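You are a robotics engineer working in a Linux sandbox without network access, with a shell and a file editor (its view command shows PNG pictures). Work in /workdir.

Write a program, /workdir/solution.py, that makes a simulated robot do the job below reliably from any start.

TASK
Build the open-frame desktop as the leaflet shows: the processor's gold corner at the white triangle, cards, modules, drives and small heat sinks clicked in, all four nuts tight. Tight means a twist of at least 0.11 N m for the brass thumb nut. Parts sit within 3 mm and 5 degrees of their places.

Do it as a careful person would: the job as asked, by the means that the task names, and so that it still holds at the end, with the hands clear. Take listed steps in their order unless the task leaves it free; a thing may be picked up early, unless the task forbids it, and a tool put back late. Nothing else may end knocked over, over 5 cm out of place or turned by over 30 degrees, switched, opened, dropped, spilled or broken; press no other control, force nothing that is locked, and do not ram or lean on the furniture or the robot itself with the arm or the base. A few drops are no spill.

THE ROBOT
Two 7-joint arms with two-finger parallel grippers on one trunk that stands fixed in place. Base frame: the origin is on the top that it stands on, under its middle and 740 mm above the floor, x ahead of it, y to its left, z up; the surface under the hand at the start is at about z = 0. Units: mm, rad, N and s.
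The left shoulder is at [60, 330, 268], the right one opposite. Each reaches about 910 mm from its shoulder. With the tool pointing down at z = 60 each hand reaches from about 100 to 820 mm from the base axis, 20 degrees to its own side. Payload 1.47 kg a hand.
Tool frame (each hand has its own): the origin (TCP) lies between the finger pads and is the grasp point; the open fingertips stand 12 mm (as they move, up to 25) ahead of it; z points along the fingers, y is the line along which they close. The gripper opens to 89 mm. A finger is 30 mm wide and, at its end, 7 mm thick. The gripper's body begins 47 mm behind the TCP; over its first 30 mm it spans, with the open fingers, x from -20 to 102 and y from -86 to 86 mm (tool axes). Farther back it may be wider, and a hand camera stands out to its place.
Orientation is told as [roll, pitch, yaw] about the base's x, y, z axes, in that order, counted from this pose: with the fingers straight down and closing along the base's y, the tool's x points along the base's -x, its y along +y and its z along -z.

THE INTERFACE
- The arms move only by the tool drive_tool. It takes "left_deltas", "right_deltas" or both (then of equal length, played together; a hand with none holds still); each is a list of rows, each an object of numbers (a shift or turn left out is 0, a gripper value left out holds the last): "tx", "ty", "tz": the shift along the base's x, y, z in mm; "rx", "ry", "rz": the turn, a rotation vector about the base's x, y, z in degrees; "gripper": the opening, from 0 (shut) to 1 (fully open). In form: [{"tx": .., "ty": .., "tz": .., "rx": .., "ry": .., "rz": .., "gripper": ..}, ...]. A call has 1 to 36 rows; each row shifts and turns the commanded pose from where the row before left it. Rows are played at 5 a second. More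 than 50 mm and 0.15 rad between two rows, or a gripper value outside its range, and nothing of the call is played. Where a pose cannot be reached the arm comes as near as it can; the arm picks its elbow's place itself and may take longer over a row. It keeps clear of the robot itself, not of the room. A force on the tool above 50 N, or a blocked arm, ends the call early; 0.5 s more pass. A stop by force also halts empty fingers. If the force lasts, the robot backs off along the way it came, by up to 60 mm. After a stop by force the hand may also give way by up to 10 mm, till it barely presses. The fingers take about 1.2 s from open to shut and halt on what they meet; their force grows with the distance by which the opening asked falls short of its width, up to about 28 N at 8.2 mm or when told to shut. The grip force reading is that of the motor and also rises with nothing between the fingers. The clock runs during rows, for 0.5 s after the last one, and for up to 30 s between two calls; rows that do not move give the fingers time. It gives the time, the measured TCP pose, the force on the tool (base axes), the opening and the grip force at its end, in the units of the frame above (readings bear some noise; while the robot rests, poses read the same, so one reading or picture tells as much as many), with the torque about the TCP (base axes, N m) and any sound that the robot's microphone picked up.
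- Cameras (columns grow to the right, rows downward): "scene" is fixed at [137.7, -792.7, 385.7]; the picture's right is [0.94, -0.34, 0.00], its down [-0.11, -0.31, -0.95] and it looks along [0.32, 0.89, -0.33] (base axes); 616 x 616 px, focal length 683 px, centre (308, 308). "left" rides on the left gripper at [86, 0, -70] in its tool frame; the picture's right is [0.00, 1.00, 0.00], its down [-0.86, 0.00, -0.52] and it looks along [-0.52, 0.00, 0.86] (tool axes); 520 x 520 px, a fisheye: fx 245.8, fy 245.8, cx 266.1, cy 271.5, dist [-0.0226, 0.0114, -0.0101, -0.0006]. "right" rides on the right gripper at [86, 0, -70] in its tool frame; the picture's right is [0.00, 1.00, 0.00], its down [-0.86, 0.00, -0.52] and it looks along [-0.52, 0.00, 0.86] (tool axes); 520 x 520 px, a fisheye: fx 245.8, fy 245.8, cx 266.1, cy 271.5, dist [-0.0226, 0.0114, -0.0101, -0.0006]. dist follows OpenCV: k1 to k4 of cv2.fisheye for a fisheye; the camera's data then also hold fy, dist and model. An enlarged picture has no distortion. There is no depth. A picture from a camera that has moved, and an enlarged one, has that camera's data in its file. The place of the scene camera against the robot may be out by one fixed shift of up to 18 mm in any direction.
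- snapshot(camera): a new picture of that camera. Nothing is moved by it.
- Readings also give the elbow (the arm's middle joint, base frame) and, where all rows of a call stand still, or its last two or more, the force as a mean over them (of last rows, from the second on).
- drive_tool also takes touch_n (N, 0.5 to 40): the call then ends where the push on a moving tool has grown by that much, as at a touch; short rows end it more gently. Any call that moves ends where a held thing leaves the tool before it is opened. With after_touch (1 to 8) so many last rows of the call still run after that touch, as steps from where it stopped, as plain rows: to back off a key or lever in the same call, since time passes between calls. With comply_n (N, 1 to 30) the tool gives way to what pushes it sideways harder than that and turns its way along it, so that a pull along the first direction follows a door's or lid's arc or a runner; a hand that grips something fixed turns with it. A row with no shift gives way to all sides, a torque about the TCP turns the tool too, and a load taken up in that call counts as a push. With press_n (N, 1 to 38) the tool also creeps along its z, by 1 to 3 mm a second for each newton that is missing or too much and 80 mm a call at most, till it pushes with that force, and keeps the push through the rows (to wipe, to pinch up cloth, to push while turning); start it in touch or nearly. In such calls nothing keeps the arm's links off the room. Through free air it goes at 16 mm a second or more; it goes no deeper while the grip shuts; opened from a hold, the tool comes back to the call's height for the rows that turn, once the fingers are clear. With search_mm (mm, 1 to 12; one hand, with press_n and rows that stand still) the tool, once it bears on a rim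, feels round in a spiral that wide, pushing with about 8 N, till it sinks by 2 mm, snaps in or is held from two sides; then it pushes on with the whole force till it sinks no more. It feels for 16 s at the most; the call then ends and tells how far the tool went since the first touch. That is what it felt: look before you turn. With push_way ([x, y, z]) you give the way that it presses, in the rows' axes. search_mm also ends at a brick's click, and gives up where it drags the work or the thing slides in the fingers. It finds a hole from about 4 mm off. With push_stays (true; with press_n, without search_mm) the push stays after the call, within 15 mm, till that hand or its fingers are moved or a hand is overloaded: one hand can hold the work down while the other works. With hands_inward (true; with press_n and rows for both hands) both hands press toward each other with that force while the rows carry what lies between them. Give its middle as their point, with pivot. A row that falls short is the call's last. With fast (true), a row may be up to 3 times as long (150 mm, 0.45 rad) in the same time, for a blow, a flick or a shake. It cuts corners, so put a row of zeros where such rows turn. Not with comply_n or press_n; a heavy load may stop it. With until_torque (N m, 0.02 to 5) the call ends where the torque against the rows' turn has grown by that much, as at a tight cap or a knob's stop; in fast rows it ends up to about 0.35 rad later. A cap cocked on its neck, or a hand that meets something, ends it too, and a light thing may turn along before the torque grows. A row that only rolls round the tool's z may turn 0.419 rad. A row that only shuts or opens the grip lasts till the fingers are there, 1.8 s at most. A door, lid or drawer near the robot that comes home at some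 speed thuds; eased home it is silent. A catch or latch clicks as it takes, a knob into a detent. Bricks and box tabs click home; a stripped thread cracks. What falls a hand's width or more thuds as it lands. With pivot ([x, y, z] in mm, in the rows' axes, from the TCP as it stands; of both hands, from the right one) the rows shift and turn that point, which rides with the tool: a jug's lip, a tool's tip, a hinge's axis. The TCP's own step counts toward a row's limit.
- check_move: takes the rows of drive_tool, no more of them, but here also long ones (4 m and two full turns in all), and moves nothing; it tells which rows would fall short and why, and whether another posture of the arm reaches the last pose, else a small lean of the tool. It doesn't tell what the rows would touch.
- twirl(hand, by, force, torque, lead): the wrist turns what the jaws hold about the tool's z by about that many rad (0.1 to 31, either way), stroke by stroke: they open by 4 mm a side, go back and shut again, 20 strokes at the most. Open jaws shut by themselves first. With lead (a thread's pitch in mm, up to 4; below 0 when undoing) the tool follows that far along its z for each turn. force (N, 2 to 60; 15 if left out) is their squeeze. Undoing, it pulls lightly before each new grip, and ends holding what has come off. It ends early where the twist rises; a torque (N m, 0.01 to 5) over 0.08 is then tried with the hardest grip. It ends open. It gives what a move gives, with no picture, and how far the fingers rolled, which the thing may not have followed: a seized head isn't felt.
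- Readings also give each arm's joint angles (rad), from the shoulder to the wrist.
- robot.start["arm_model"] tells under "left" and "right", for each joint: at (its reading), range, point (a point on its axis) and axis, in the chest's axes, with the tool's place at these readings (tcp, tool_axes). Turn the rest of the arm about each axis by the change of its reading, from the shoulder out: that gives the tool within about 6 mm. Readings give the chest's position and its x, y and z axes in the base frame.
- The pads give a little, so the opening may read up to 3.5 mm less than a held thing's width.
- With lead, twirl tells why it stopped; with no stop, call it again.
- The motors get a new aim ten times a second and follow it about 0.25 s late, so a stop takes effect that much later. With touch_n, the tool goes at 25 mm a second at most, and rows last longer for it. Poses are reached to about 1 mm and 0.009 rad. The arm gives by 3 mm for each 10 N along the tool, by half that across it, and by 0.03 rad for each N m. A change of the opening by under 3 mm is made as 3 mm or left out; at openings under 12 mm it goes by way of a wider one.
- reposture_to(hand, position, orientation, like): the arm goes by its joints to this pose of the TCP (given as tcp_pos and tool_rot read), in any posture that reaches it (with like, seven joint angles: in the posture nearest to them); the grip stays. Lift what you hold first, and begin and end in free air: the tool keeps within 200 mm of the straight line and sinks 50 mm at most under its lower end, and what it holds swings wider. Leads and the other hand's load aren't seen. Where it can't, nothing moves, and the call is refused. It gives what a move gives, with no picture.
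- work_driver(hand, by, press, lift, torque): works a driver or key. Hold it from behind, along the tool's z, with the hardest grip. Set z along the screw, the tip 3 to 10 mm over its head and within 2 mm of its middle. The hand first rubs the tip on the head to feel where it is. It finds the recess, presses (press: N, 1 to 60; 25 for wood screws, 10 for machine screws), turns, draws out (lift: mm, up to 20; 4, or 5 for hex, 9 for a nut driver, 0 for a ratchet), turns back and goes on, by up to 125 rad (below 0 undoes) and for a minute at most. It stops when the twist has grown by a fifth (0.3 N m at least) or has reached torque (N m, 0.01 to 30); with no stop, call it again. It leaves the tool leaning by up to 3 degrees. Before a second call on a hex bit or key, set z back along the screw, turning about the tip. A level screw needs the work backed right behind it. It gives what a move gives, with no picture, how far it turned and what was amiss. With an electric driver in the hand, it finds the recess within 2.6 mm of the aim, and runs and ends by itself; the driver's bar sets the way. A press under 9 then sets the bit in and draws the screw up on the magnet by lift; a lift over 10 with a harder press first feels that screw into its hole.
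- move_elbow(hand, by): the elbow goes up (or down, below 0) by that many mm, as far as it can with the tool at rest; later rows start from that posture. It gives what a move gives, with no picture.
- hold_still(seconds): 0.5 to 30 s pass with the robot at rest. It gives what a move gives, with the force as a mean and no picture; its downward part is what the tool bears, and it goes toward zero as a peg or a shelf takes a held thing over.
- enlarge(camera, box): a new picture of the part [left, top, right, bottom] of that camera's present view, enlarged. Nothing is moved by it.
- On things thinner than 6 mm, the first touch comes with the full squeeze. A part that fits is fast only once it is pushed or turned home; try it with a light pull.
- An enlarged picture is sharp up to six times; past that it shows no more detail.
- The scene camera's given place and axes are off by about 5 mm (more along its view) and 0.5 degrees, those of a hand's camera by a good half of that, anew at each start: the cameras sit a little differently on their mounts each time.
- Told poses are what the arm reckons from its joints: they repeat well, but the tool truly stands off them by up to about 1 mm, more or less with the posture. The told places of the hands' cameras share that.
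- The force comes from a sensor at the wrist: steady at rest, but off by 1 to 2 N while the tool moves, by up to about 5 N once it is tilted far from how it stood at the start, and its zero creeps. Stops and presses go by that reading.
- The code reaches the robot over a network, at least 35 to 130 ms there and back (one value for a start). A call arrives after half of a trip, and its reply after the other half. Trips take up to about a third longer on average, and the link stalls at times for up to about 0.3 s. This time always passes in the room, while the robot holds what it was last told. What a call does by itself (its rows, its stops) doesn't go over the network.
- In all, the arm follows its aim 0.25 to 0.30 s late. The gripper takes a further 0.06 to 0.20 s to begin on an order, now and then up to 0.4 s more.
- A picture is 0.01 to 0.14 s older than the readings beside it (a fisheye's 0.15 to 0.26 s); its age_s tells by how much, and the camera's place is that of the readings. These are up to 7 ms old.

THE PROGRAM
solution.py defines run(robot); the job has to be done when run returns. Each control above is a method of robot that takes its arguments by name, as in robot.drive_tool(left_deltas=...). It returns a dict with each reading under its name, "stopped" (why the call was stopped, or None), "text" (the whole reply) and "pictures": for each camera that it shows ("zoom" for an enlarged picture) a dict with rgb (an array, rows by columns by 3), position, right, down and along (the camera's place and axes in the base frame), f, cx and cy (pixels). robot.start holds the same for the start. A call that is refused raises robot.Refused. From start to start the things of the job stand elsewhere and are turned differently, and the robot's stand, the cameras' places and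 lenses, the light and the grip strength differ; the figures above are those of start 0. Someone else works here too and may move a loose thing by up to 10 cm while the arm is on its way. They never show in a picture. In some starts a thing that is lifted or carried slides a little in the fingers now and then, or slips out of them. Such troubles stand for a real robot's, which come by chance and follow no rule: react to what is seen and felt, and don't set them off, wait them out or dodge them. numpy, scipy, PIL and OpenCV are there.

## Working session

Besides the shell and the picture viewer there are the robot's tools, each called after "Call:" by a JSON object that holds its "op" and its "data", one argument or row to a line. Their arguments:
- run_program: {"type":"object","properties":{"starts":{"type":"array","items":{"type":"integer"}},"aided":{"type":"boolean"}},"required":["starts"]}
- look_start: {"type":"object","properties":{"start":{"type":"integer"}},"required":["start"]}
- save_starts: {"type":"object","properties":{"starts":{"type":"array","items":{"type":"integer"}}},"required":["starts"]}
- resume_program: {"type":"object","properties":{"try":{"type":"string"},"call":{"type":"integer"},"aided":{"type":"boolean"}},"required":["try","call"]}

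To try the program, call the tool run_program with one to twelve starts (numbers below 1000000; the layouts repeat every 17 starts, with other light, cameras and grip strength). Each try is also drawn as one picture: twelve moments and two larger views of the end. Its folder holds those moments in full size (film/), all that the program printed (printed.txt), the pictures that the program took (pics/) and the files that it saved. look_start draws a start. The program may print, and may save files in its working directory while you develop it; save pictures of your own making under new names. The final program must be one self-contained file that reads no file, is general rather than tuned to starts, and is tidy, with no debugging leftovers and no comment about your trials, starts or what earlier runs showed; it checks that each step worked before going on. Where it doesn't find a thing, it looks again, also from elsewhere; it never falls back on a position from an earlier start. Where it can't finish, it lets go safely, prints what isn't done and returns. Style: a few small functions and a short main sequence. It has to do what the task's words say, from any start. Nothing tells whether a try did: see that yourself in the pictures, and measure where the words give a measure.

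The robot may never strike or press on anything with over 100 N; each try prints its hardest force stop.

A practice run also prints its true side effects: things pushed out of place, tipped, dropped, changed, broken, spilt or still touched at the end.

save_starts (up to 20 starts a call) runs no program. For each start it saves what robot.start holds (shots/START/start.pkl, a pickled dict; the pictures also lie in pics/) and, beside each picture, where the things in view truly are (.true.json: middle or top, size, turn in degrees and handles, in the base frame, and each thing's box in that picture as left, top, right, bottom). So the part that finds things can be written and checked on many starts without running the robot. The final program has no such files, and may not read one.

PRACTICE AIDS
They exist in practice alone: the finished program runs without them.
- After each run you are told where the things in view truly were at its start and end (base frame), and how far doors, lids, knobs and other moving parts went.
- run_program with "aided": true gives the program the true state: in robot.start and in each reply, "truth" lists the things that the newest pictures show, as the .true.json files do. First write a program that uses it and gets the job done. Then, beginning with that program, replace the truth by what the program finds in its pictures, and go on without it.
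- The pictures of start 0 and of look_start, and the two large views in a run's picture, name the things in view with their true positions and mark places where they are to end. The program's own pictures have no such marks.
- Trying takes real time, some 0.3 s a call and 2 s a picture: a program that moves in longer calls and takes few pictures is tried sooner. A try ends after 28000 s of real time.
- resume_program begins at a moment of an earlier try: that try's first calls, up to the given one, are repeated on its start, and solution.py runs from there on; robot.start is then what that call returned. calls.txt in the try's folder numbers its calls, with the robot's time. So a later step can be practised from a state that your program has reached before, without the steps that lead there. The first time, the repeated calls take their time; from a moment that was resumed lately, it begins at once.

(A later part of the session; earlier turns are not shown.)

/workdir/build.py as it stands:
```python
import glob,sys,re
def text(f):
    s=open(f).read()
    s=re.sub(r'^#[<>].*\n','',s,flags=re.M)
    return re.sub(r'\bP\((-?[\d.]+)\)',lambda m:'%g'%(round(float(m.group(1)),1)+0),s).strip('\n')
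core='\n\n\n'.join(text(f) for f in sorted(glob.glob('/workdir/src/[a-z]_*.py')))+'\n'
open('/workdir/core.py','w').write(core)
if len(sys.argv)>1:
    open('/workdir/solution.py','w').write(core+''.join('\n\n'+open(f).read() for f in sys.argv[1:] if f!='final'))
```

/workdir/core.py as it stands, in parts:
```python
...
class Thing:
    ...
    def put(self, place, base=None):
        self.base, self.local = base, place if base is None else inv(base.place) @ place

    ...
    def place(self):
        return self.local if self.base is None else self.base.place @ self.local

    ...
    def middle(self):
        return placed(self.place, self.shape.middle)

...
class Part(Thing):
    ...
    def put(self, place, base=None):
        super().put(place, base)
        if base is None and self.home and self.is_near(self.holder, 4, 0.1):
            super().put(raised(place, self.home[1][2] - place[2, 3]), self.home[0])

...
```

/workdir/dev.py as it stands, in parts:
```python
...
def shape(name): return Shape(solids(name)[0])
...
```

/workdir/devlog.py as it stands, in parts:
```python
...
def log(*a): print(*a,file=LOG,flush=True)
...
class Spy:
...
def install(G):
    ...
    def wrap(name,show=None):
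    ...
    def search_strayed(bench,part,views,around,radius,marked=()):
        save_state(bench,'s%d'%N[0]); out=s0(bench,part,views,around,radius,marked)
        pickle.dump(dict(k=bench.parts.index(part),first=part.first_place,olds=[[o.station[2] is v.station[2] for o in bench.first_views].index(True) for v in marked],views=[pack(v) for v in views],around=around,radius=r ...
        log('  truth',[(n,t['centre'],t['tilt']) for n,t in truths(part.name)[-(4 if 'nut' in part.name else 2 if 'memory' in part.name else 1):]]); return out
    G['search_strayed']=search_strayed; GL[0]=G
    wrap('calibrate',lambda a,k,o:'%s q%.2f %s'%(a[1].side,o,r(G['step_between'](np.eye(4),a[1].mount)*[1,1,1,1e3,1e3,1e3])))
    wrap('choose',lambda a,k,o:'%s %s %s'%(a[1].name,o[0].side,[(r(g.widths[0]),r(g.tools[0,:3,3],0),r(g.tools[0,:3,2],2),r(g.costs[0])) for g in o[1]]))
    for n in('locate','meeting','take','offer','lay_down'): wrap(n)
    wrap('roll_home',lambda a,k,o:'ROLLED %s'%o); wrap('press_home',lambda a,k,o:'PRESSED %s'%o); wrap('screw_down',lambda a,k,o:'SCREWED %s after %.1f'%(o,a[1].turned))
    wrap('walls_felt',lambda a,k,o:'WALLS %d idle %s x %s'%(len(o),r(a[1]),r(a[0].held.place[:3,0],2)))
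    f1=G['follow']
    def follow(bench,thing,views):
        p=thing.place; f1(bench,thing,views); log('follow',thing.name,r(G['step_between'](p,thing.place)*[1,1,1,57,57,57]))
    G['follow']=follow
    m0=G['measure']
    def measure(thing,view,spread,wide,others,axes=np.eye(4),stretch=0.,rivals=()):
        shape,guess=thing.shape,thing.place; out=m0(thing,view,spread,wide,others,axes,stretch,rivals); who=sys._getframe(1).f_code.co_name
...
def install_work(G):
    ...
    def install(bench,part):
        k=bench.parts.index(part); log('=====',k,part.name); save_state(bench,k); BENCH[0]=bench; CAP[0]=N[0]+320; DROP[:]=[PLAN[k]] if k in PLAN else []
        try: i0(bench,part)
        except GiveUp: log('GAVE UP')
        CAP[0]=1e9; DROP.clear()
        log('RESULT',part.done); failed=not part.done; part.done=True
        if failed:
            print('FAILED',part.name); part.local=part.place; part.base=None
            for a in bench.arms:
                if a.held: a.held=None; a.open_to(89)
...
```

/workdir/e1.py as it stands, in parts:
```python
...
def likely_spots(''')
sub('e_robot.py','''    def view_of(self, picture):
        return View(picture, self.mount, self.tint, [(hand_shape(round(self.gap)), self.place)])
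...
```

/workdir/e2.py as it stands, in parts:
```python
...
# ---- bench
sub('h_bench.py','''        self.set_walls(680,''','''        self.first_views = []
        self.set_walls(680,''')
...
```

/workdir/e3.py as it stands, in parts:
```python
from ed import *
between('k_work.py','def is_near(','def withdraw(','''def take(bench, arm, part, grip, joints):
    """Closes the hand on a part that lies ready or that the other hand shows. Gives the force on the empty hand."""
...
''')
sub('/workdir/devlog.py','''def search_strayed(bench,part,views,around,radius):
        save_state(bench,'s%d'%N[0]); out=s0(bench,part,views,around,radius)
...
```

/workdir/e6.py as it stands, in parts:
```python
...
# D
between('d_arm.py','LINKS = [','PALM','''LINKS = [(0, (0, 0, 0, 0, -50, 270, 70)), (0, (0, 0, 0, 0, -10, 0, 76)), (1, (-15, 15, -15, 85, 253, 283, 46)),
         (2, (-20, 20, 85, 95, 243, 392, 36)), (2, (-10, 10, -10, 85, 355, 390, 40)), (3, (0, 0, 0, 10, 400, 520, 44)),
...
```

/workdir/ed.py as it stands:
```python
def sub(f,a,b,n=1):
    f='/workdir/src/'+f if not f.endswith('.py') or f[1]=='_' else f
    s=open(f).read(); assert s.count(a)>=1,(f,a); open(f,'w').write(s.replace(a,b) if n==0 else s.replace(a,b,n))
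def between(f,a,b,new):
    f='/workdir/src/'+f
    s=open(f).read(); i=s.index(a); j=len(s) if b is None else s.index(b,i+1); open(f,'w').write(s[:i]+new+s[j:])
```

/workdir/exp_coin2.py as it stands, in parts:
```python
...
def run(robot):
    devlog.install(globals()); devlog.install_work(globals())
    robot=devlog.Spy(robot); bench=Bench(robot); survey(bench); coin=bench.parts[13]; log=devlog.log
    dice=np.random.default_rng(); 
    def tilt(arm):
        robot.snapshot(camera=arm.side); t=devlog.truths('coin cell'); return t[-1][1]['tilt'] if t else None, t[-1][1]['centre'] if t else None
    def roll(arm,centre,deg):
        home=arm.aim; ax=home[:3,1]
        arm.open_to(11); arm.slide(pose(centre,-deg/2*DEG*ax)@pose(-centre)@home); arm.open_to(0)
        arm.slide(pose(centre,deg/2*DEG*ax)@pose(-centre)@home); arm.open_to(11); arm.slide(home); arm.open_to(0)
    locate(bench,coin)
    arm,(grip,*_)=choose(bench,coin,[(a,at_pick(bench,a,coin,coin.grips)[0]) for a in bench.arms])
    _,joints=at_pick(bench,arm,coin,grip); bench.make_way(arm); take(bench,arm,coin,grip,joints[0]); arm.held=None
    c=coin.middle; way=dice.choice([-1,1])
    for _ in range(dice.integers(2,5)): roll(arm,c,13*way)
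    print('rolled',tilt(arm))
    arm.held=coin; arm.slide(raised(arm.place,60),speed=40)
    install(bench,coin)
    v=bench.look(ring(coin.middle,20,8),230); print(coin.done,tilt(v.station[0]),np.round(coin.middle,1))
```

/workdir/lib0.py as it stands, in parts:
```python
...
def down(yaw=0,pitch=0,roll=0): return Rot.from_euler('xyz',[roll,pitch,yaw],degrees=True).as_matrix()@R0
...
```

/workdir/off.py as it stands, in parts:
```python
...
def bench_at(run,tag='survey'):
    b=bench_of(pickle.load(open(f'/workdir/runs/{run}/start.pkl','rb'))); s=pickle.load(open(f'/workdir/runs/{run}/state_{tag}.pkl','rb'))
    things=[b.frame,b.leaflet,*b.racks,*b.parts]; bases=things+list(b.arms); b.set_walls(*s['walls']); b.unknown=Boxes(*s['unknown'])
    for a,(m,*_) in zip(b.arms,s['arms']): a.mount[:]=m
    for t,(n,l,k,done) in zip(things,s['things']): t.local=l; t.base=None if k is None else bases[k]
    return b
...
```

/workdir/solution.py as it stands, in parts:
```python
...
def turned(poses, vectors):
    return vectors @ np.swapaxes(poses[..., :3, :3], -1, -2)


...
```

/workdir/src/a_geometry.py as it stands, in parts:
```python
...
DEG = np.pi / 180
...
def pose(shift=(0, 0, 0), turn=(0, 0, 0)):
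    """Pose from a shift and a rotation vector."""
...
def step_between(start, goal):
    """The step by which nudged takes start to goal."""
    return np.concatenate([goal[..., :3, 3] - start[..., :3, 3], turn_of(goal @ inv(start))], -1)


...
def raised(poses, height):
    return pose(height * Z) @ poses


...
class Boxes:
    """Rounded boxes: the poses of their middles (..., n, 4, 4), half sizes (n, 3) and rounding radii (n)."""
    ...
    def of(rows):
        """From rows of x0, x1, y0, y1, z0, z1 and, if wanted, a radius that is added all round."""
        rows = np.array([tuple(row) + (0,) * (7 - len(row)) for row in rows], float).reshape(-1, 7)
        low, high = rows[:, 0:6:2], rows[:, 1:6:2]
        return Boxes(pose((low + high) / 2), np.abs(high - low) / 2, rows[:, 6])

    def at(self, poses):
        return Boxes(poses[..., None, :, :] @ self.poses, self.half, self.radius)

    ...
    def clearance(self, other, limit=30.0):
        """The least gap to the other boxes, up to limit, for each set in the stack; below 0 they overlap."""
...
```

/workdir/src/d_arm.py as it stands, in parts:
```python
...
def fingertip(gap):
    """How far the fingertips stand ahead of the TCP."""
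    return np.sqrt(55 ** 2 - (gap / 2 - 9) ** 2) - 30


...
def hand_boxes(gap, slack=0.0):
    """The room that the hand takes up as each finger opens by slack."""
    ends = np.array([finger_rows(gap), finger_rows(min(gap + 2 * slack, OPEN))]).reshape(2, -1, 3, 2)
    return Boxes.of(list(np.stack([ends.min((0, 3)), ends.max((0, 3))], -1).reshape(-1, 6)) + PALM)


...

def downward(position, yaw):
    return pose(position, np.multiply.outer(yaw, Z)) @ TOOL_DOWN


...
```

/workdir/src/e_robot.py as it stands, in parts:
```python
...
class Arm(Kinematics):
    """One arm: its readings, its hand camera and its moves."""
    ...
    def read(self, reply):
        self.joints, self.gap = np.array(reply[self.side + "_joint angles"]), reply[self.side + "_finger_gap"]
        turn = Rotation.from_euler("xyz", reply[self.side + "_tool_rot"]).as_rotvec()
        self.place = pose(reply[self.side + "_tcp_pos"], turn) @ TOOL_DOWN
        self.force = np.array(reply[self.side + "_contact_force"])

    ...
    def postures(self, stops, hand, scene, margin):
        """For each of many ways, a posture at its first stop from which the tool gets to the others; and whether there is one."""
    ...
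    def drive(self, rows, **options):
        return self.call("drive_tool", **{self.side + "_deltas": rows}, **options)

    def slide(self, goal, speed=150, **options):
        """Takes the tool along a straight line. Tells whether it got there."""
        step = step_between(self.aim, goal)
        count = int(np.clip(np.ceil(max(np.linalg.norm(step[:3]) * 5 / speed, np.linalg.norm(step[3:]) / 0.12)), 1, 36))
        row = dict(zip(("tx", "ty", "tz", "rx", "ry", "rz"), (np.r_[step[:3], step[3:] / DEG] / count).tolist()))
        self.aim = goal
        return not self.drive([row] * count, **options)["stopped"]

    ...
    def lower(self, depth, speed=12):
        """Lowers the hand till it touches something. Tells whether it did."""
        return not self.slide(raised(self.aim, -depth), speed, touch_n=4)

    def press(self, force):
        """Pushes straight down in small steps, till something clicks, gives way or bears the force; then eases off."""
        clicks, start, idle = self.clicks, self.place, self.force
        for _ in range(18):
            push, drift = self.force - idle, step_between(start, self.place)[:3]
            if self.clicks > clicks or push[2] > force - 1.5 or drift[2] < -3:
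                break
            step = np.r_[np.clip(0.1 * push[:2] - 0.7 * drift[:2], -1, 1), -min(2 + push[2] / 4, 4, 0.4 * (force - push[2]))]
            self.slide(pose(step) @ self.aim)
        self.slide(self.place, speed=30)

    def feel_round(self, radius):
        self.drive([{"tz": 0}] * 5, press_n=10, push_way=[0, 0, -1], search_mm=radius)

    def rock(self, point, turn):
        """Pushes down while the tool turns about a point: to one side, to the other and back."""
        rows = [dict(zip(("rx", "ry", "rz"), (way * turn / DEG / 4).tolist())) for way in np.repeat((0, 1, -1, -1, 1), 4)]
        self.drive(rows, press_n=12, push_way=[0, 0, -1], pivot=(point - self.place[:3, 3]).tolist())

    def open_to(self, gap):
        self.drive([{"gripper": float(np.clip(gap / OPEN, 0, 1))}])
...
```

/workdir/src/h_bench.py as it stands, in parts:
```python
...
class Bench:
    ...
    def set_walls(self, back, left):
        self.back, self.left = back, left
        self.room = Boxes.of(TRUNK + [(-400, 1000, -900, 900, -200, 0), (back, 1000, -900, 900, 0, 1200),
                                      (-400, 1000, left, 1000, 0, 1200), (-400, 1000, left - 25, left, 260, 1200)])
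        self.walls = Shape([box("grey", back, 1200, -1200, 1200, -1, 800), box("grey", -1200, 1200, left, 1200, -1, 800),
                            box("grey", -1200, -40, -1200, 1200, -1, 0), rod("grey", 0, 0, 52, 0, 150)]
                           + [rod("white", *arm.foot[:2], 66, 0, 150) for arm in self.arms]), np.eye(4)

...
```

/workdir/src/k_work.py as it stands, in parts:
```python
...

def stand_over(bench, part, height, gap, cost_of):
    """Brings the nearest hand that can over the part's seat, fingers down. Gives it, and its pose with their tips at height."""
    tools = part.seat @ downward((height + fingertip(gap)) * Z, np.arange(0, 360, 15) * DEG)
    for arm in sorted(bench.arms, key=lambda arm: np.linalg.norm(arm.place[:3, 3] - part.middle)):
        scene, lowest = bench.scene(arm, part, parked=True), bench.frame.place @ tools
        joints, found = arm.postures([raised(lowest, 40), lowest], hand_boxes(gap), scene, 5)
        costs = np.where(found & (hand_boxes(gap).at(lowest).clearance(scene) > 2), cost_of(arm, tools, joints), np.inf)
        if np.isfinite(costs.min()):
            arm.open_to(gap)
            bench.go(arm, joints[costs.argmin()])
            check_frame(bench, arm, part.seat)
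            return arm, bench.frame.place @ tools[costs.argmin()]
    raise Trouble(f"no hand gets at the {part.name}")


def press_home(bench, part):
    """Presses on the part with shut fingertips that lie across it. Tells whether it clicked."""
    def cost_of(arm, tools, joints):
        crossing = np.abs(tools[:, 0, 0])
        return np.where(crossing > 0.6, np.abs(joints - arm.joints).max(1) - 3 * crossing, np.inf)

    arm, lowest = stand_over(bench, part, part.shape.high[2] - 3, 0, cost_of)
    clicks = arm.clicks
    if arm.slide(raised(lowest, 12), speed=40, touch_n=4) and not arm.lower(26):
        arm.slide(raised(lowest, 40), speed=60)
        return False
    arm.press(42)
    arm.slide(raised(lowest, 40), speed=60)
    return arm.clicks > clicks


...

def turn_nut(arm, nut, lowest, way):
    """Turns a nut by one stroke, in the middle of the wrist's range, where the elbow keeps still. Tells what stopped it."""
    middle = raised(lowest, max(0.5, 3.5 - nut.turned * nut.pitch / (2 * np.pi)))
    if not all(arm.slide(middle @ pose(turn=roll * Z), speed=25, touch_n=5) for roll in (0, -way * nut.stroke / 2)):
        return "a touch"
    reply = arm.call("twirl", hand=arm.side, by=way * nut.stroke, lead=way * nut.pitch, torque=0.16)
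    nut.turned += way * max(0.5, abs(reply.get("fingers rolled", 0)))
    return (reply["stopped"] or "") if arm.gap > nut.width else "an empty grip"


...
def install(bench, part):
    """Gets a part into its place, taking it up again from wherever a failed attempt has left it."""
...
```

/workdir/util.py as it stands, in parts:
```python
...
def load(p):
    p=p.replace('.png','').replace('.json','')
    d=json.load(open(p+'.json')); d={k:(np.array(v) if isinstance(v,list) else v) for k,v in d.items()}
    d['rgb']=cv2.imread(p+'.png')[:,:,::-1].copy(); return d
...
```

```bash
cd /workdir && python3 lg.py 033_start109 12 -v | head -32 | cut -c1-200; python3 - <<'E'
import pickle,numpy as np
for t in ('survey',11,12,13,14,16,17,18):
    s=pickle.load(open(f'/workdir/runs/033_start109/state_{t}.pkl','rb'))
    n,l,k,d=s['things'][2]; print(t,n,np.round(l[:3,3],1),round(np.degrees(np.arctan2(l[1,0],l[0,0])),1), [ (x[0],x[2],np.round(x[1][:3,3],1).tolist()) for x in s['things'][4+13:4+14]+s['things'][4+16:4+17]])
E
grep -E "^(search|follow)" runs/033_start109/dev.txt | tail -14 | cut -c1-160
```

```text
## 033_start109
 12 flash module
STATE 12 call 1103 real 3755 cpu 485
search flash module r22 q0.38 at [441.1,-184.0,29.8] up [-0.01,0.0,1.0] err  (0.4s)
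choose flash module right [(6.2,[0.0,0.0,54.0],[0.0,0.0,-1.0],1.1)] (0.5s)
  1110 t2454 drive r 1x{gripper: 0.16} {} -> [467.9,-261.9,192.8] F [-1.8,2.1,0.8] g 14.0 
  fit take #1114 q0.39 d [1.03,0.19,0.0] [0.3,0.2,0.2] f1478 err 
  1115 t2460 drive r 2x{tx: 1.36,ty: -0.13,tz: -20.01,rx: 0.33,ry: 0.21,rz: 0.23} {} -> [442.8,-184.9,106.6] F [-1.3,0.5,0.1] g 14.0 
  1116 t2463 drive r 12x{tx: -0.05,ty: 0.56,tz: -45.0} {touch_n: 5} -> [442.4,-184.9,61.7] F [-1.2,0.7,0.1] g 14.0 
  1117 t2464 drive r 1x{gripper: 0.0} {} -> [442.1,-184.7,62.7] F [-1.4,1.1,0.0] g 6.8 
  1118 t2465 drive r 5x{tx: -0.05,ty: -0.51,tz: 23.02,rx: 0.19,ry: 0.1,rz: -0.07} {touch_n: np.float64(4.616189727034305)} -> [442.4,-185.1,74.8] F [-1.3,0.5,0.0] g 6.8 {'stopped': ' the forc
  1119 t2466 drive r 3x{tx: -0.3,ty: 0.4,tz: -12.1,ry: 0.06,rz: 0.17} {touch_n: 10} -> [443.2,-184.5,75.0] F [-1.3,0.6,-0.1] g 6.8 {'stopped': ' the force on the tool changed by as much as was
  1120 t2468 drive r 1x{gripper: 0.17} {} -> [442.2,-185.0,73.7] F [-1.3,0.7,0.1] g 14.8 
  1121 t2469 drive r 4x{tx: -0.87,ty: -1.6,tz: 63.69,rx: 0.07,ry: -0.11,rz: 0.17} {} -> [441.4,-186.4,137.3] F [-1.4,0.4,0.0] g 14.8 
SAY flash module: the flash module sticks
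search flash module r22 q0.63 at [440.5,-175.0,33.4] up [0.28,-0.02,0.96] err  (3.4s)
choose flash module left [(22.8,[0.0,0.0,47.0],[0.0,0.0,-1.0],1.5)] (0.6s)
  1130 t2484 drive l 1x{gripper: 0.35} {} -> [332.7,329.9,621.9] F [-0.3,0.3,-0.7] g 31.0 
  fit take #1134 q0.70 d [-1.03,0.33,0.05] [-0.2,-0.2,0.2] f1482 err 
  1135 t2490 drive l 2x{tx: -1.05,ty: -5.14,tz: -19.2,rx: -0.18,ry: -0.21,rz: 0.24} {} -> [438.9,-154.6,101.5] F [-0.1,0.4,-0.2] g 31.0 
  1136 t2493 drive l 12x{tx: 0.88,ty: -12.9,tz: -43.1} {touch_n: 5} -> [439.2,-167.9,58.0] F [-0.1,0.5,-0.3] g 31.0 
  1137 t2494 drive l 1x{gripper: 0.0} {} -> [439.1,-167.5,57.8] F [-0.4,0.9,-0.1] g 23.0 
  1138 t2497 drive l 5x{tx: 0.08,tz: 22.42,rx: -0.14,ry: 0.11,rz: -0.14} {touch_n: np.float64(4.716189727034305)} -> [439.5,-167.7,79.7] F [-0.3,0.4,-0.2] g 23.0 
  1139 t2498 drive l 3x{tz: 38.0} {} -> [439.1,-167.1,117.2] F [-0.3,0.3,-0.3] g 23.0 
  fit check_hold #1141 q0.54 d [0.23,1.02,3.35] [0.2,0.8,0.2] f1087 err 
choose flash module left [(24.0,[0.0,1.0,51.0],[-0.01,0.0,-1.0],0.0)] (0.0s)
  fit check_hold #1146 q0.50 d [0.17,0.29,1.82] [0.3,0.6,-0.1] f1120 err 
  fit check_frame #1148 q0.53 d [-1.18,1.89,-0.09] [-0.1,0.0,0.5] f645 err 
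  1149 t2511 drive l 7x{tx: -1.4,ty: 1.01,tz: -30.31,rx: 0.51,ry: 0.2,rz: 0.17} {touch_n: 4} -> [235.0,193.6,88.5] F [0.0,-0.2,-0.4] g 22.7 
  fit check_hold #1151 q0.39 d [0.09,-0.26,0.04] [0.2,0.3,-0.1] f1135 err 
  fit check_frame #1153 q0.50 d [-0.14,-0.17,0.1] [-0.1,0.0,0.0] f571 err 
  1154 t2516 drive l 3x{tx: -0.51,ty: -0.23,tz: -4.94,rx: 0.2,ry: -0.12,rz: 0.09} {touch_n: 4} -> [234.3,193.3,83.6] F [-0.3,0.1,-0.2] g 22.7 
survey parts rack [ 365.5 -184.    -0. ] -82.3 [('coin cell', 2, [-34.5, 75.3, 8.0]), ('orange disk drive', 2, [132.1, 40.8, 8.0])]
11 parts rack [ 3.657e+02 -1.842e+02  2.000e-01] -82.3 [('coin cell', 2, [-34.5, 75.3, 8.0]), ('orange disk drive', 2, [132.1, 40.8, 8.0])]
12 parts rack [ 3.657e+02 -1.842e+02  2.000e-01] -82.3 [('coin cell', 2, [-34.5, 75.3, 8.0]), ('orange disk drive', 2, [132.1, 40.8, 8.0])]
13 parts rack [ 3.657e+02 -1.842e+02  2.000e-01] -82.3 [('coin cell', 2, [-34.5, 75.3, 8.0]), ('orange disk drive', 2, [132.1, 40.8, 8.0])]
14 parts rack [ 3.657e+02 -1.842e+02  2.000e-01] -82.3 [('coin cell', 0, [-142.0, -88.0, 24.0]), ('orange disk drive', 2, [132.1, 40.8, 8.0])]
16 parts rack [ 367.4 -181.1    0.4] -83.8 [('coin cell', 0, [-142.0, -88.0, 24.0]), ('orange disk drive', 2, [132.1, 40.8, 8.0])]
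17 parts rack [ 367.4 -181.1    0.4] -83.8 [('coin cell', 0, [-142.0, -88.0, 24.0]), ('orange disk drive', 0, [131.0, -30.0, 18.0])]
18 parts rack [ 367.4 -181.1    0.4] -83.8 [('coin cell', 0, [-142.0, -88.0, 24.0]), ('orange disk drive', 0, [131.0, -30.0, 18.0])]
search flash module r22 q0.63 at [440.5, -175.0, 33.4] up [0.28, -0.02, 0.96] err  (3.4s)
search coin cell r22 q0.32 at [454.4, -130.0, 15.2] up [0.11, -0.08, 0.99] err  (3.7s)
search coin cell r22 q0.30 at [438.5, -137.8, 18.3] up [0.0, 0.15, 0.99] err  (0.3s)
search network card r22 q0.57 at [262.1, 551.8, 11.5] up [1.0, 0.05, 0.06] err  (6.8s)
search graphics card r22 q0.60 at [404.7, 447.4, 10.8] up [1.0, 0.04, 0.04] err  (6.7s)
search graphics card r22 q0.06 at [244.0, -8.2, 84.9] up [0.49, 0.68, 0.55] err  (17.0s)
follow frame [0.0, 0.2, -0.1, 0.0, 0.0, 0.4]
follow parts rack [1.7, 3.2, 0.1, 0.0, 0.0, -1.5]
follow card rack [0.1, 0.2, 0.2, 0.0, 0.0, 0.0]
search graphics card r600 q0.52 at [303.9, -26.6, 47.9] up [-1.0, 0.01, 0.0] err  (22.0s)
search graphics card r22 q0.54 at [304.2, -26.7, 47.9] up [-1.0, 0.01, -0.01] err  (14.0s)
search orange disk drive r22 q0.31 at [421.7, -307.3, 61.3] up [0.0, 0.0, 1.0] err  (0.4s)
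search teal disk drive r22 q0.37 at [466.3, -302.3, 60.8] up [0.0, -0.01, 1.0] err  (0.4s)
search purple disk drive r22 q0.44 at [377.1, -312.4, 60.6] up [0.0, 0.01, 1.0] err  (0.4s)
```

```bash
cd /workdir && cp -r src src_034 && python3 - <<'E'
from ed import sub, between
sub('h_bench.py','(-400, 1000, left - 25, left, 260, 1200)','(-400, 1000, left - 35, left, 260, 1200)')
sub('d_arm.py','''def downward(position, yaw):''','''def downward(position, yaw):''')
sub('e_robot.py','''        clicks, start, idle = self.clicks, self.place, self.force
        for _ in range(18):
            push, drift = self.force - idle, step_between(start, self.place)[:3]
            if self.clicks > clicks or push[2] > force - 1.5 or drift[2] < -3:
                break
            step = np.r_[np.clip(0.1 * push[:2] - 0.7 * drift[:2], -1, 1), -min(2 + push[2] / 4, 4, 0.4 * (force - push[2]))]
            self.slide(pose(step) @ self.aim)
''','''        clicks, start, idle = self.clicks, self.place, self.force
        for _ in range(18):
            push, drift = self.force - idle, step_between(start, self.place)[:3]
            out_of_reach = (self.place - self.aim)[2, 3] > 9 + push[2]
            if self.clicks > clicks or push[2] > force - 1.5 or drift[2] < -3 or out_of_reach:
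                break
            step = np.r_[np.clip(0.1 * push[:2] - 0.7 * drift[:2], -1, 1), -min(2 + push[2] / 4, 4, 0.4 * (force - push[2]))]
            if not self.slide(pose(step) @ self.aim):
                break
''')
E
cat ed.py; cat t50.py | head -30; sed -n 1,60p src/a_geometry.py
```

```text
def sub(f,a,b,n=1):
    f='/workdir/src/'+f if not f.endswith('.py') or f[1]=='_' else f
    s=open(f).read(); assert s.count(a)>=1,(f,a); open(f,'w').write(s.replace(a,b) if n==0 else s.replace(a,b,n))
def between(f,a,b,new):
    f='/workdir/src/'+f
    s=open(f).read(); i=s.index(a); j=len(s) if b is None else s.index(b,i+1); open(f,'w').write(s[:i]+new+s[j:])
import glob,re,numpy as np
for f in sorted(glob.glob('/workdir/runs/03[02]*/dev.txt')):
    L=open(f).read().splitlines(); part=''
    for i,l in enumerate(L):
        if l.startswith('====='): part=l[5:22]
        if l.startswith('walls_felt'):
            j=i-1; out=[]
            prev=[k for k in range(max(0,i-14),i) if ' drive ' in L[k]]
            for a,b in zip(prev,prev[1:]):
                if "touch_n': 5" in L[b] or 'touch_n: 5' in L[b]:
                    p=lambda s:np.array(eval(re.search(r'-> (\[.*?\])',s).group(1)))
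                    out.append('%.1f%s'%(np.linalg.norm((p(L[b])-p(L[a]))[:2]),'S' if 'stopped' in L[b] else '-'))
            h=[k for k in range(i) if L[k].startswith('HEIGHT')][-1]
            nxt=[x for x in L[i+1:i+60] if x.startswith('HEIGHT') or 'snap' in x][:4]
            print(f.split('/')[-2],part,L[h][12:],l.split()[2],out[-2:],[ 'snap' if 'snap' in x else eval(re.search(r'\[.*?\]',x).group(0))[2] for x in nxt])
"""Builds the open-frame desktop with two arms, their hand cameras and a box model of every part.

Units are mm, rad and N. Poses are 4 x 4 matrices, often stacked; "a_in_b" is the pose of a in the axes of b.
"""
import collections
import contextlib
import copy
import itertools
from dataclasses import dataclass, field
from functools import cached_property, lru_cache

import cv2
import numpy as np
from scipy.spatial import ConvexHull
from scipy.spatial.transform import Rotation

RNG = np.random.default_rng(0)
X, Y, Z = np.eye(3)
DEG = np.pi / 180


class Trouble(Exception):
    """A step that did not work."""


class Refusal(Trouble):
    """A call that the robot did not take."""


class Slip(Exception):
    """A part that has left the fingers, which makes the whole plan for it void."""


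# ---------------------------------------------------------------- geometry

def unit(v):
    return v / np.maximum(np.linalg.norm(v, axis=-1, keepdims=True), 1e-9)


def pose(shift=(0, 0, 0), turn=(0, 0, 0)):
    """Pose from a shift and a rotation vector."""
    shift, turn = np.broadcast_arrays(np.asarray(shift, float), np.asarray(turn, float))
    out = np.zeros(shift.shape[:-1] + (4, 4))
    out[..., :3, :3] = Rotation.from_rotvec(turn.reshape(-1, 3).copy()).as_matrix().reshape(shift.shape + (3,))
    out[..., :3, 3], out[..., 3, 3] = shift, 1
    return out


def pose_of_axes(origin, x, y, z):
    return np.vstack([np.column_stack([x, y, z, origin]), [0, 0, 0, 1]]).astype(float)


def inv(poses):
    return np.linalg.inv(poses)


def turn_of(poses):
    return Rotation.from_matrix(poses[..., :3, :3].reshape(-1, 3, 3)).as_rotvec().reshape(poses.shape[:-2] + (3,))
```

```bash
cd /workdir && grep -h -B6 -A2 "the arm was blocked; " runs/03[0-4]*/dev.txt | cut -c1-230; grep -h HARD runs/0[23]*/dev.txt | sort | uniq -c; grep -l HARD runs/0[23]*/dev.txt
```

```text
  752 t1122 drive r 1x{tx: 0.19, ty: -1.0, tz: -4.0} {} -> [341.5, 287.2, 115.9] F [-2.6, -0.1, 18.1] g 0.0 
  753 t1123 drive r 1x{tx: 0.22, ty: -1.0, tz: -4.0} {} -> [341.4, 287.7, 115.7] F [-3.5, -0.1, 22.2] g 0.0 
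  754 t1124 drive r 1x{tx: 0.2, ty: -1.0, tz: -4.0} {} -> [341.4, 287.8, 115.7] F [-4.7, -0.1, 26.6] g 0.0 
  755 t1124 drive r 1x{tx: 0.08, ty: -1.0, tz: -4.0} {} -> [341.3, 288.7, 115.5] F [-5.6, 0.2, 30.8] g 0.0 
  756 t1125 drive r 1x{tx: 0.06, ty: -1.0, tz: -4.0} {} -> [341.0, 289.6, 115.5] F [-6.5, 0.9, 35.0] g 0.0 
  757 t1126 drive r 1x{tx: 0.18, ty: -1.0, tz: -3.52} {} -> [341.0, 289.7, 115.4] F [-6.4, 1.1, 37.6] g 0.0 
  758 t1127 drive r 1x{tx: 0.19, ty: -1.0, tz: -2.48} {} -> [341.7, 288.9, 116.1] F [0.8, 0.2, 3.1] g 0.0 {'stopped': ' the arm was blocked; the commanded pose is now the mea'} J [1.12, 0.82, 0.04, 1.18, -0.02, 1.11, -0.29] E [168
  759 t1128 drive r 1x{tx: 0.42, ty: -1.0, tz: -2.33} {} -> [341.5, 289.5, 115.8] F [0.8, 0.2, 5.5] g 0.0 
  760 t1129 drive r 1x{tx: 0.56, ty: -1.0, tz: -2.92} {} -> [341.4, 289.8, 115.7] F [-0.8, 0.1, 9.1] g 0.0 
--
  282 t406 drive l 1x{tx: -1.0, ty: 0.39, tz: -1.76} {} -> [287.1, 226.2, 58.4] F [-4.1, 4.5, 27.3] g 3.2 
  283 t407 drive l 1x{tx: -1.0, ty: 0.68, tz: -1.04} {} -> [287.1, 226.3, 58.2] F [-3.8, 2.7, 28.5] g 3.2 
  284 t408 drive l 3x{tx: 4.8, ty: -2.4, tz: 11.92, rx: -0.27, ry: -0.92, rz: -0.03} {} -> [286.2, 226.5, 58.2] F [-0.1, -0.3, 0.3] g 3.2 
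  285 t410 drive l 1x{gripper: 0.12} {} -> [286.4, 226.6, 58.4] F [0.2, -0.4, 0.0] g 10.8 
  286 t412 drive l 3x{tx: 7.72, ty: 0.46, tz: 3.21, ry: 18.89, rz: 0.29} {touch_n: 6} -> [294.7, 226.9, 62.1] F [-0.4, 0.0, -0.4] g 10.8 
  287 t413 drive l 1x{gripper: 0.0} {} -> [294.7, 226.9, 62.0] F [0.0, -0.1, -0.4] g 3.2 
  288 t415 drive l 4x{tx: -11.6, ty: -0.18, tz: 1.46, rx: 0.37, ry: -24.0, rz: -0.05} {touch_n: 8} -> [285.7, 227.6, 63.0] F [0.2, -0.5, -0.1] g 3.2 {'stopped': ' the arm was blocked; the commanded pose is now the mea'} J [0.53, -
  289 t416 drive l 3x{tz: -5.0} {touch_n: 4} -> [285.9, 227.0, 61.5] F [0.0, -0.1, 0.7] g 3.2 {'stopped': ' the force on the tool changed by as much as was asked;'}
  290 t417 drive l 1x{tz: -2.0} {} -> [286.0, 226.8, 61.5] F [-2.3, 0.7, 6.2] g 3.2 
--
  316 t446 drive l 1x{tx: -1.0, ty: 0.63, tz: -3.08} {} -> [287.3, 226.4, 58.3] F [-4.6, 4.6, 25.3] g 3.2 
  317 t447 drive l 1x{tx: -1.0, ty: 0.58, tz: -1.88} {} -> [287.2, 226.5, 58.2] F [-4.6, 5.4, 28.9] g 3.2 
  318 t448 drive l 3x{tx: 4.64, ty: -2.06, tz: 12.21, rx: -0.11, ry: -0.8} {} -> [286.3, 226.6, 58.1] F [0.4, 0.2, 0.5] g 3.2 
  319 t450 drive l 1x{gripper: 0.12} {} -> [287.2, 226.6, 58.1] F [0.2, -0.2, 0.1] g 10.8 
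  320 t451 drive l 3x{tx: 7.62, ty: 0.26, tz: 3.21, rx: -0.47, ry: 18.09, rz: 0.6} {touch_n: 6} -> [294.1, 226.2, 61.7] F [-0.2, 0.0, -0.5] g 10.8 
  321 t452 drive l 1x{gripper: 0.0} {} -> [294.4, 226.1, 61.8] F [-0.2, 1.1, -0.1] g 3.2 
  322 t454 drive l 4x{tx: -11.6, ty: -0.18, tz: 1.46, rx: 0.37, ry: -24.0, rz: -0.05} {touch_n: 8} -> [286.4, 226.5, 62.6] F [0.4, -0.7, -0.1] g 3.2 {'stopped': ' the arm was blocked; the commanded pose is now the mea'} J [0.62, -
  323 t455 drive l 3x{tz: -5.0} {touch_n: 4} -> [286.7, 226.3, 61.5] F [0.3, -0.7, 0.1] g 3.2 {'stopped': ' the force on the tool changed by as much as was asked;'}
  324 t456 drive l 1x{tz: -2.0} {} -> [286.8, 226.2, 61.5] F [-2.1, 0.7, 5.9] g 3.2 
      1      HARD ['hardest press of base, trunk or arm so far: 109 N']
      1      HARD ['hardest press of base, trunk or arm so far: 138 N']
      1      HARD ['hardest press of base, trunk or arm so far: 167 N']
runs/034_start104/dev.txt
runs/034_start105/dev.txt
```

```bash
cd /workdir && python3 - <<'E'
from ed import sub, between
sub('e_robot.py','''            out_of_reach = (self.place - self.aim)[2, 3] > 9 + push[2]
            if self.clicks > clicks or push[2] > force - 1.5 or drift[2] < -3 or out_of_reach:
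                break
''','''            if (self.place - self.aim)[2, 3] > 9 + push[2]:  # the arm is at the end of its reach, and its aim has stayed there
                self.aim = self.place
                break
            if self.clicks > clicks or push[2] > force - 1.5 or drift[2] < -3:
                break
''')
sub('k_work.py','''def stand_over(bench, part, height, gap, cost_of):
    """Brings the nearest hand that can over the part's seat, fingers down. Gives it, and its pose with their tips at height."""
''','''def leant(tools, point, angle):
    """The tool's poses turned about a point, round the line along which the fingers close."""
    return pose(point, angle * tools[..., :3, 1]) @ pose(-point) @ tools


def stand_over(bench, part, height, gap, cost_of, leans=()):
    """Brings the nearest hand that can over the part's seat, fingers down. Gives it, and its pose with their tips at height."""
''')
sub('k_work.py','''        joints, found = arm.postures([raised(lowest, 40), lowest], hand_boxes(gap), scene, 5)
''','''        stops = [raised(lowest, 40), lowest] + [leant(lowest, part.middle, lean) for lean in leans]
        joints, found = arm.postures(stops, hand_boxes(gap), scene, 5)
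''')
E
python3 build.py; ls runs/032_start100 runs/033_start104 | head -60; cat t49.py | head -20
```

```text
runs/032_start100:
calls.txt
dev.txt
film.png
ov
printed.txt
solution.py
start.pkl
state_11.pkl
state_12.pkl
state_14.pkl
state_15.pkl
state_9.pkl
state_s129.pkl
state_s349.pkl
state_survey.pkl
stray_129.pkl
stray_349.pkl
views.pkl

runs/033_start104:
calls.txt
dev.txt
film.png
ov
printed.txt
solution.py
start.pkl
state_0.pkl
state_1.pkl
state_10.pkl
state_11.pkl
state_12.pkl
state_13.pkl
state_14.pkl
state_15.pkl
state_16.pkl
state_17.pkl
state_18.pkl
state_2.pkl
state_3.pkl
state_4.pkl
state_5.pkl
state_6.pkl
state_7.pkl
state_8.pkl
state_9.pkl
state_survey.pkl
views.pkl
"""survey regression: find_parts on stored views against the stored survey state"""
from off import *
import time,sys
for run in sys.argv[1:]:
    bench_at.cache_clear(); B=bench_at(run,'survey'); V=rebalance(B,[unpack(d) for d in pickle.load(open(f'runs/{run}/views.pkl','rb'))])
    old=[p.middle for p in B.parts]; Q={}; s0=C.search_part
    def sp(b,p,*a):
        o=s0(b,p,*a); Q.setdefault(B.parts.index(p),[]).append(round(float(o[1]),2)); return o
    C.search_part=sp
    for p in B.parts: p.local=p.base=None
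    t0=time.time(); find_parts(B,V); C.search_part=s0
    errs=[min(np.linalg.norm(p.middle-o) for o,q in zip(old,B.parts) if q.name==p.name) for p in B.parts]
    print(run,'%.0fs'%(time.time()-t0),'off:',[(k,round(e)) for k,e in enumerate(errs) if e>3],'doubt:',{k:q for k,q in Q.items() if len(q)>1},flush=True)
```

```bash
cd /workdir && cat off.py; cat > t51.py <<'E'
from off import *
import sys,glob
runs=['033_start%d'%s for s in range(104,116)]+['032_start%d'%s for s in range(99,104)]
for run in runs:
    bench_at.cache_clear()
    try: B=bench_at(run,13 if run.startswith('033') else 'survey')
    except Exception as e: print(run,e); continue
    B.unknown=Boxes.of([]) if run.startswith('032') else B.unknown
    part=B.parts[13]; part.put(B.frame.place@part.seat,B.frame); gap=11
    tools = part.seat @ downward((13 + fingertip(gap)) * Z, np.arange(0, 360, 15) * DEG)
    out=[]
    for arm in B.arms:
        scene, lowest = B.scene(arm, part, parked=True), B.frame.place @ tools
        o=arm.side[0]
        for L in (0,8,12,18,24):
            stops=[raised(lowest,40),lowest]+[leant(lowest,part.middle,w*L*DEG) for w in (1,-1)]
            j,f=arm.postures(stops,hand_boxes(gap),scene,5)
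            f&=(hand_boxes(gap).at(lowest).clearance(scene)>2)&(np.abs(tools[:,0,1])>.99)
            o+=' %d:%s'%(L,np.round(j[f][:,3],1).tolist())
        out.append(o)
    print(run,np.round(part.middle[:2]),B.left,*out,sep='  ')
E
python3 t51.py
```

```text
"""offline benches: live(run) from a try's pictures, old(s) from the stored layouts"""
from dev import *
import os,types,functools
from core import *
import core as C
def truth(s):
    T={}
    for f in glob.glob(f'/workdir/shots/{s%17}/pics/*.true.json'):
        for t in json.load(open(f))['things']: T[t['name'],tuple(t['centre'])]=t
    for t in data(s%17)['truth'].values(): T[t['name'],tuple(t['centre'])]=t
    return list(T.values())
def err(T,p,place): return min([np.linalg.norm(placed(place,p.shape.middle)-t['centre']) for t in T if t['name'].endswith(p.name)] or [-1])
def bench_of(st): return Bench(types.SimpleNamespace(start=st))
def live(run,first=8,last=27):
    b=bench_of(pickle.load(open(f'/workdir/runs/{run}/start.pkl','rb'))); s=pickle.load(open(f'/workdir/runs/{run}/state_survey.pkl','rb'))
    b.set_walls(*s['walls'])
    for a,(m,g,_,_) in zip(b.arms,s['arms']): a.mount[:]=m
    for t,(n,l,k,d) in zip([b.frame,b.leaflet,*b.racks],s['things']): t.local=l
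    calls=[l.split() for l in open(f'/workdir/runs/{run}/dev.txt') if ' repos ' in l]; V=[]
    for f in sorted(glob.glob(f'/workdir/runs/{run}/pics/*zoom*.png')):
        n=int(os.path.basename(f).split('_')[0])
        if n>s['n']: continue
        side=[c[3] for c in calls if int(c[0])<n][-1]; a=b.arms[side=='r']; V.append((n,View(load(f),a.mount,a.gains))); a.gains=V[-1][1].gains
    return b,[v for n,v in sorted(V,key=lambda x:x[0])][first:last]
def old(s):
    M=mounts(); D=data(s); b=bench_of(pickle.load(open(f'/workdir/shots/{s}/start.pkl','rb'))); L=pickle.load(open(f'/workdir/data/lay{s}.pkl','rb'))
    for t,p in zip([b.frame,b.leaflet,*b.racks],L): t.put(p)
    V=[View(r[1],M[s,r[0]].copy(),riders=[(hand_shape(89),r[3])]) for r in D['survey']]
    b.set_walls(table_edge(V,0,b.leaflet.place[0,3]+120),table_edge(V,1,b.left-40)+6)
    return b,V
_sh={}
def shp(sol):
    k=pickle.dumps([r.round(2).tolist() for c,r in sol[:3]]+[len(sol)])
    if k not in _sh: _sh[k]=Shape([(c.replace('metal','steel'),r) for c,r in sol])
    return _sh[k]
def unpack(d):
    v=View.__new__(View); v.rgb=cv2.imdecode(d['jpg'],1); v.lens=d['lens']; v.told=d['told']; v.mount=d['mount']; v.gains=d['gains']; v.riders=[(shp(s),p) for s,p in d['riders']]; return v
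def surveyed(s,racks=True):
    run=glob.glob(f'/workdir/runs/01[67]_start{s%17+17}')[0]
    b=bench_of(pickle.load(open(f'{run}/start.pkl','rb'))); st=pickle.load(open(f'{run}/state_survey.pkl','rb')); b.set_walls(*st['walls'])
    for a,(m,g,_,_) in zip(b.arms,st['arms']): a.mount[:]=m
    for t,(n,l,k,d) in zip([b.frame,b.leaflet,*(b.racks if racks else [])],st['things']): t.local=l
    return b,rebalance(b,[unpack(d) for d in pickle.load(open(f'{run}/views.pkl','rb'))])
def mosaic(V,x0=-50,x1=720,y0=-520,y1=740,s=1.,z=0):
    U,W=np.meshgrid(np.arange(y1,y0,-1/s),np.arange(x1,x0,-1/s)); P=np.stack([W,U,0*U+z],-1); best=np.full(U.shape,1e9); out=np.zeros(U.shape+(3,))
    for v in V:
        px=v.pixels(P); c=np.linalg.norm((P-v.camera[:3,3])[...,:2],axis=-1)+1e6*~v.shows(P)+3e5*(px[...,1]>v.lens['cy']+.42*v.lens['f']); m=(c<best)&(c<1e6); out[m]=v.colours(px)[m]; best[m]=c[m]
    return out.clip(0,255).astype(np.uint8)
def rebalance(b,V):
    for v in V:
        a=min(b.arms,key=lambda a:np.abs(a.mount-v.mount).max()); v.gains=a.tint*table_gains(v.rgb*a.tint,.08)[1]
    return V
@functools.lru_cache()
def bench_at(run,tag='survey'):
    b=bench_of(pickle.load(open(f'/workdir/runs/{run}/start.pkl','rb'))); s=pickle.load(open(f'/workdir/runs/{run}/state_{tag}.pkl','rb'))
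    things=[b.frame,b.leaflet,*b.racks,*b.parts]; bases=things+list(b.arms); b.set_walls(*s['walls']); b.unknown=Boxes(*s['unknown'])
    for a,(m,*_) in zip(b.arms,s['arms']): a.mount[:]=m
    for t,(n,l,k,done) in zip(things,s['things']): t.local=l; t.base=None if k is None else bases[k]
    return b
def stored(run,k,who=None):
    t=[x for x in open(f'/workdir/runs/{run}/dev.txt').read().split('=====')[1:] if x.split()[0]==str(k)][0]; out=[]
    for w,n in re.findall(r'fit (\w+) #(\d+)',t):
        if who and w not in who: continue
        d=pickle.load(open(f'/workdir/runs/{run}/ov/{int(n):04d}_{w}.pkl','rb')); d['views']=rebalance(bench_at(run),[unpack(v) for v in d['views']]); d['others']=[(shp(s),p) for s,p in d['others']]; d['who']=w; d['n']=int(n); out.append(d)
    return out
def crop(v,S,T,size=260,g=.8,ov=False):
    u=v.pixels(placed(T,S.corners)); c=(u.max(0)+u.min(0))/2; h=int(min(260,np.ptp(u,axis=0).max()*.58))
    im=cv2.getRectSubPix(overlay(v,[(S,T)],g=g) if ov else gam((v.rgb*v.gains).clip(0,255),g),(2*h,2*h),tuple(c.tolist())); return cv2.resize(im,(size,size),interpolation=cv2.INTER_AREA)
def final_views(run,calls):
    """views of a run without logs (identity mounts)"""
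    F=sorted((int(os.path.basename(f).split('_')[0]),f) for f in glob.glob(f'/workdir/runs/{run}/pics/*zoom.png'))
    Cn=[int(l.split()[0]) for l in open(f'/workdir/runs/{run}/calls.txt') if 'enlarge' in l]; F=dict((c,f) for c,(n,f) in zip(Cn,F)); out=[]
    for c in (calls if isinstance(calls,list) else [c for c in Cn if calls[0]<=c<=calls[1]]):
        p=load(F[c]); out.append(View(p,np.eye(4),tint_of(p['rgb']),[],None))
    return out
033_start104  [286. 282.]  594.0  l 0:[3.0, 3.0] 8:[] 12:[] 18:[] 24:[]  r 0:[1.3, 1.3] 8:[1.3, 1.3] 12:[1.3, 1.3] 18:[1.3, 1.3] 24:[]
033_start105  [290. 225.]  546.0  l 0:[2.9] 8:[2.9] 12:[] 18:[] 24:[]  r 0:[1.6, 1.6] 8:[1.6, 1.6] 12:[1.6, 1.6] 18:[1.6, 1.6] 24:[]
033_start106  [300. 261.]  595.0  l 0:[3.0, 3.0] 8:[] 12:[] 18:[] 24:[]  r 0:[1.4, 1.4] 8:[1.4, 1.4] 12:[1.4, 1.4] 18:[1.4, 1.4] 24:[]
033_start107  [201. 367.]  695.0  l 0:[] 8:[] 12:[] 18:[] 24:[]  r 0:[0.7] 8:[] 12:[] 18:[] 24:[]
033_start108  [276. 278.]  596.0  l 0:[3.0] 8:[] 12:[] 18:[] 24:[]  r 0:[1.4, 1.4] 8:[1.4, 1.4] 12:[1.4, 1.4] 18:[] 24:[]
033_start109  [230. 258.]  596.0  l 0:[] 8:[] 12:[] 18:[] 24:[]  r 0:[1.6, 1.6] 8:[] 12:[] 18:[] 24:[]
033_start110  [295. 364.]  694.0  l 0:[3.0, 3.0] 8:[] 12:[] 18:[] 24:[]  r 0:[] 8:[] 12:[] 18:[] 24:[]
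033_start111  [222. 252.]  595.0  l 0:[] 8:[] 12:[] 18:[] 24:[]  r 0:[1.6, 1.6] 8:[] 12:[] 18:[] 24:[]
033_start112  [152.  12.]  545.0  l 0:[2.7, 2.7] 8:[2.7, 2.7] 12:[2.7, 2.7] 18:[2.7, 2.7] 24:[2.7, 2.7]  r 0:[2.6, 2.6] 8:[2.6, 2.6] 12:[2.6, 2.6] 18:[2.6, 2.6] 24:[2.6, 2.6]
033_start113  [207. 331.]  643.0  l 0:[] 8:[] 12:[] 18:[] 24:[]  r 0:[1.1] 8:[] 12:[] 18:[] 24:[]
033_start114  [168.   5.]  594.0  l 0:[2.7, 2.7] 8:[2.7, 2.6] 12:[2.7, 2.6] 18:[2.7, 2.6] 24:[2.7, 2.6]  r 0:[2.6, 2.6] 8:[2.6, 2.6] 12:[2.6, 2.6] 18:[2.6, 2.6] 24:[2.6, 2.6]
033_start115  [386.  -8.]  595.0  l 0:[2.2, 2.2] 8:[2.2, 2.2] 12:[2.2, 2.2] 18:[2.2, 2.2] 24:[2.2, 2.2]  r 0:[2.3, 2.3] 8:[2.3, 2.3] 12:[2.3, 2.3] 18:[2.3, 2.3] 24:[2.3, 2.3]
032_start99  [251. 239.]  544.0  l 0:[] 8:[] 12:[] 18:[] 24:[]  r 0:[1.6, 1.6] 8:[1.6, 1.6] 12:[1.6, 1.6] 18:[] 24:[]
032_start100  [277. 273.]  595.0  l 0:[3.0, 3.0] 8:[] 12:[] 18:[] 24:[]  r 0:[1.4, 1.4] 8:[1.4, 1.4] 12:[1.4, 1.4] 18:[] 24:[]
032_start101  [299. 285.]  596.0  l 0:[3.0] 8:[] 12:[] 18:[] 24:[]  r 0:[1.3, 1.3] 8:[1.3, 1.3] 12:[1.3, 1.3] 18:[1.3, 1.3] 24:[]
032_start102  [291. 257.]  596.0  l 0:[3.0, 3.0] 8:[] 12:[] 18:[] 24:[]  r 0:[1.5, 1.5] 8:[1.5, 1.5] 12:[1.5, 1.5] 18:[1.5, 1.5] 24:[]
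032_start103  [291. 389.]  694.0  l 0:[3.0, 3.0] 8:[] 12:[] 18:[] 24:[]  r 0:[] 8:[] 12:[] 18:[] 24:[]
```

```bash
cd /workdir && cp src/k_work.py /tmp/k_lean.py && cp src_034/k_work.py src/k_work.py && python3 - <<'E'
from ed import sub, between
between('k_work.py','def press_home(bench, part):','def turn_nut(','''def press_home(bench, part, strokes=0):
    """Presses on the part with shut fingertips that lie across it, and after each stroke that rolls it on. Tells whether it clicked."""
    def cost_of(arm, tools, joints):
        crossing = np.abs(tools[:, 0, 0])
        return np.where(crossing > 0.6, np.abs(joints - arm.joints).max(1) - 3 * crossing, np.inf)

    arm, lowest = stand_over(bench, part, part.shape.high[2] - 3, 0, cost_of)
    clicks, along = arm.clicks, turned(bench.frame.place @ part.seat, Y)
    for stroke in [0] + [4.5] * strokes:
        if arm.slide(pose(12 * Z - stroke * along) @ lowest, speed=40, touch_n=4) and not arm.lower(26):
            break
        if stroke:
            arm.wipe(stroke * along)
        pressed = arm.press(30 if stroke else 42)
        arm.slide(raised(arm.place, 4), speed=30)
        if arm.clicks > clicks or not pressed:
            break
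    arm.slide(raised(lowest, 40), speed=60)
    return arm.clicks > clicks


def click_in(bench, part):
    """Makes a part click that stands in its seat. Tells whether it did."""
    return press_home(bench, part) or press_home(bench, part, 24 * isinstance(part, Coin))


''')
between('e_robot.py','    def press(self, force):','    def feel_round(','''    def press(self, force):
        """Pushes straight down in small steps, till something clicks, gives way or bears the force. Tells whether the arm followed."""
        clicks, start, idle = self.clicks, self.place, self.force
        for _ in range(18):
            push, drift = self.force - idle, step_between(start, self.place)[:3]
            if self.clicks > clicks or push[2] > force - 1.5 or drift[2] < -3:
                break
            step = np.r_[np.clip(0.1 * push[:2] - 0.7 * drift[:2], -1, 1), -min(2 + push[2] / 4, 4, 0.4 * (force - push[2]))]
            if not self.slide(pose(step) @ self.aim) or (self.place - self.aim)[2, 3] > 12 + (self.force - idle)[2]:
                self.aim = self.place
                return False
        self.slide(self.place, speed=30)
        return True

    def wipe(self, shift):
        """Draws the tool over what it touches, with a light push."""
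        rows = [dict(zip(("tx", "ty", "tz"), (way * shift / 5).tolist())) for way in np.repeat((0, 1), 5)]
        self.drive(rows, press_n=5, push_way=[0, 0, -1])

''')
s=open('exp_coin2.py').read()
s=s.replace("    install(bench,coin)\n","""    w0=Arm.wipe
    def wipe(a,shift): w0(a,shift); log('TILT',tilt(a))
    Arm.wipe=wipe
    install(bench,coin)
""")
open('exp_coin2.py','w').write(s)
s=open('devlog.py').read()
s=s.replace("wrap('roll_home',lambda a,k,o:'ROLLED %s'%o); ","")
s=s.replace("CAP[0]=N[0]+320","CAP[0]=N[0]+520")
open('devlog.py','w').write(s)
E
python3 build.py exp_coin2.py && python3 -c "import ast;ast.parse(open('/workdir/solution.py').read())"
```

```text
(no output)
```

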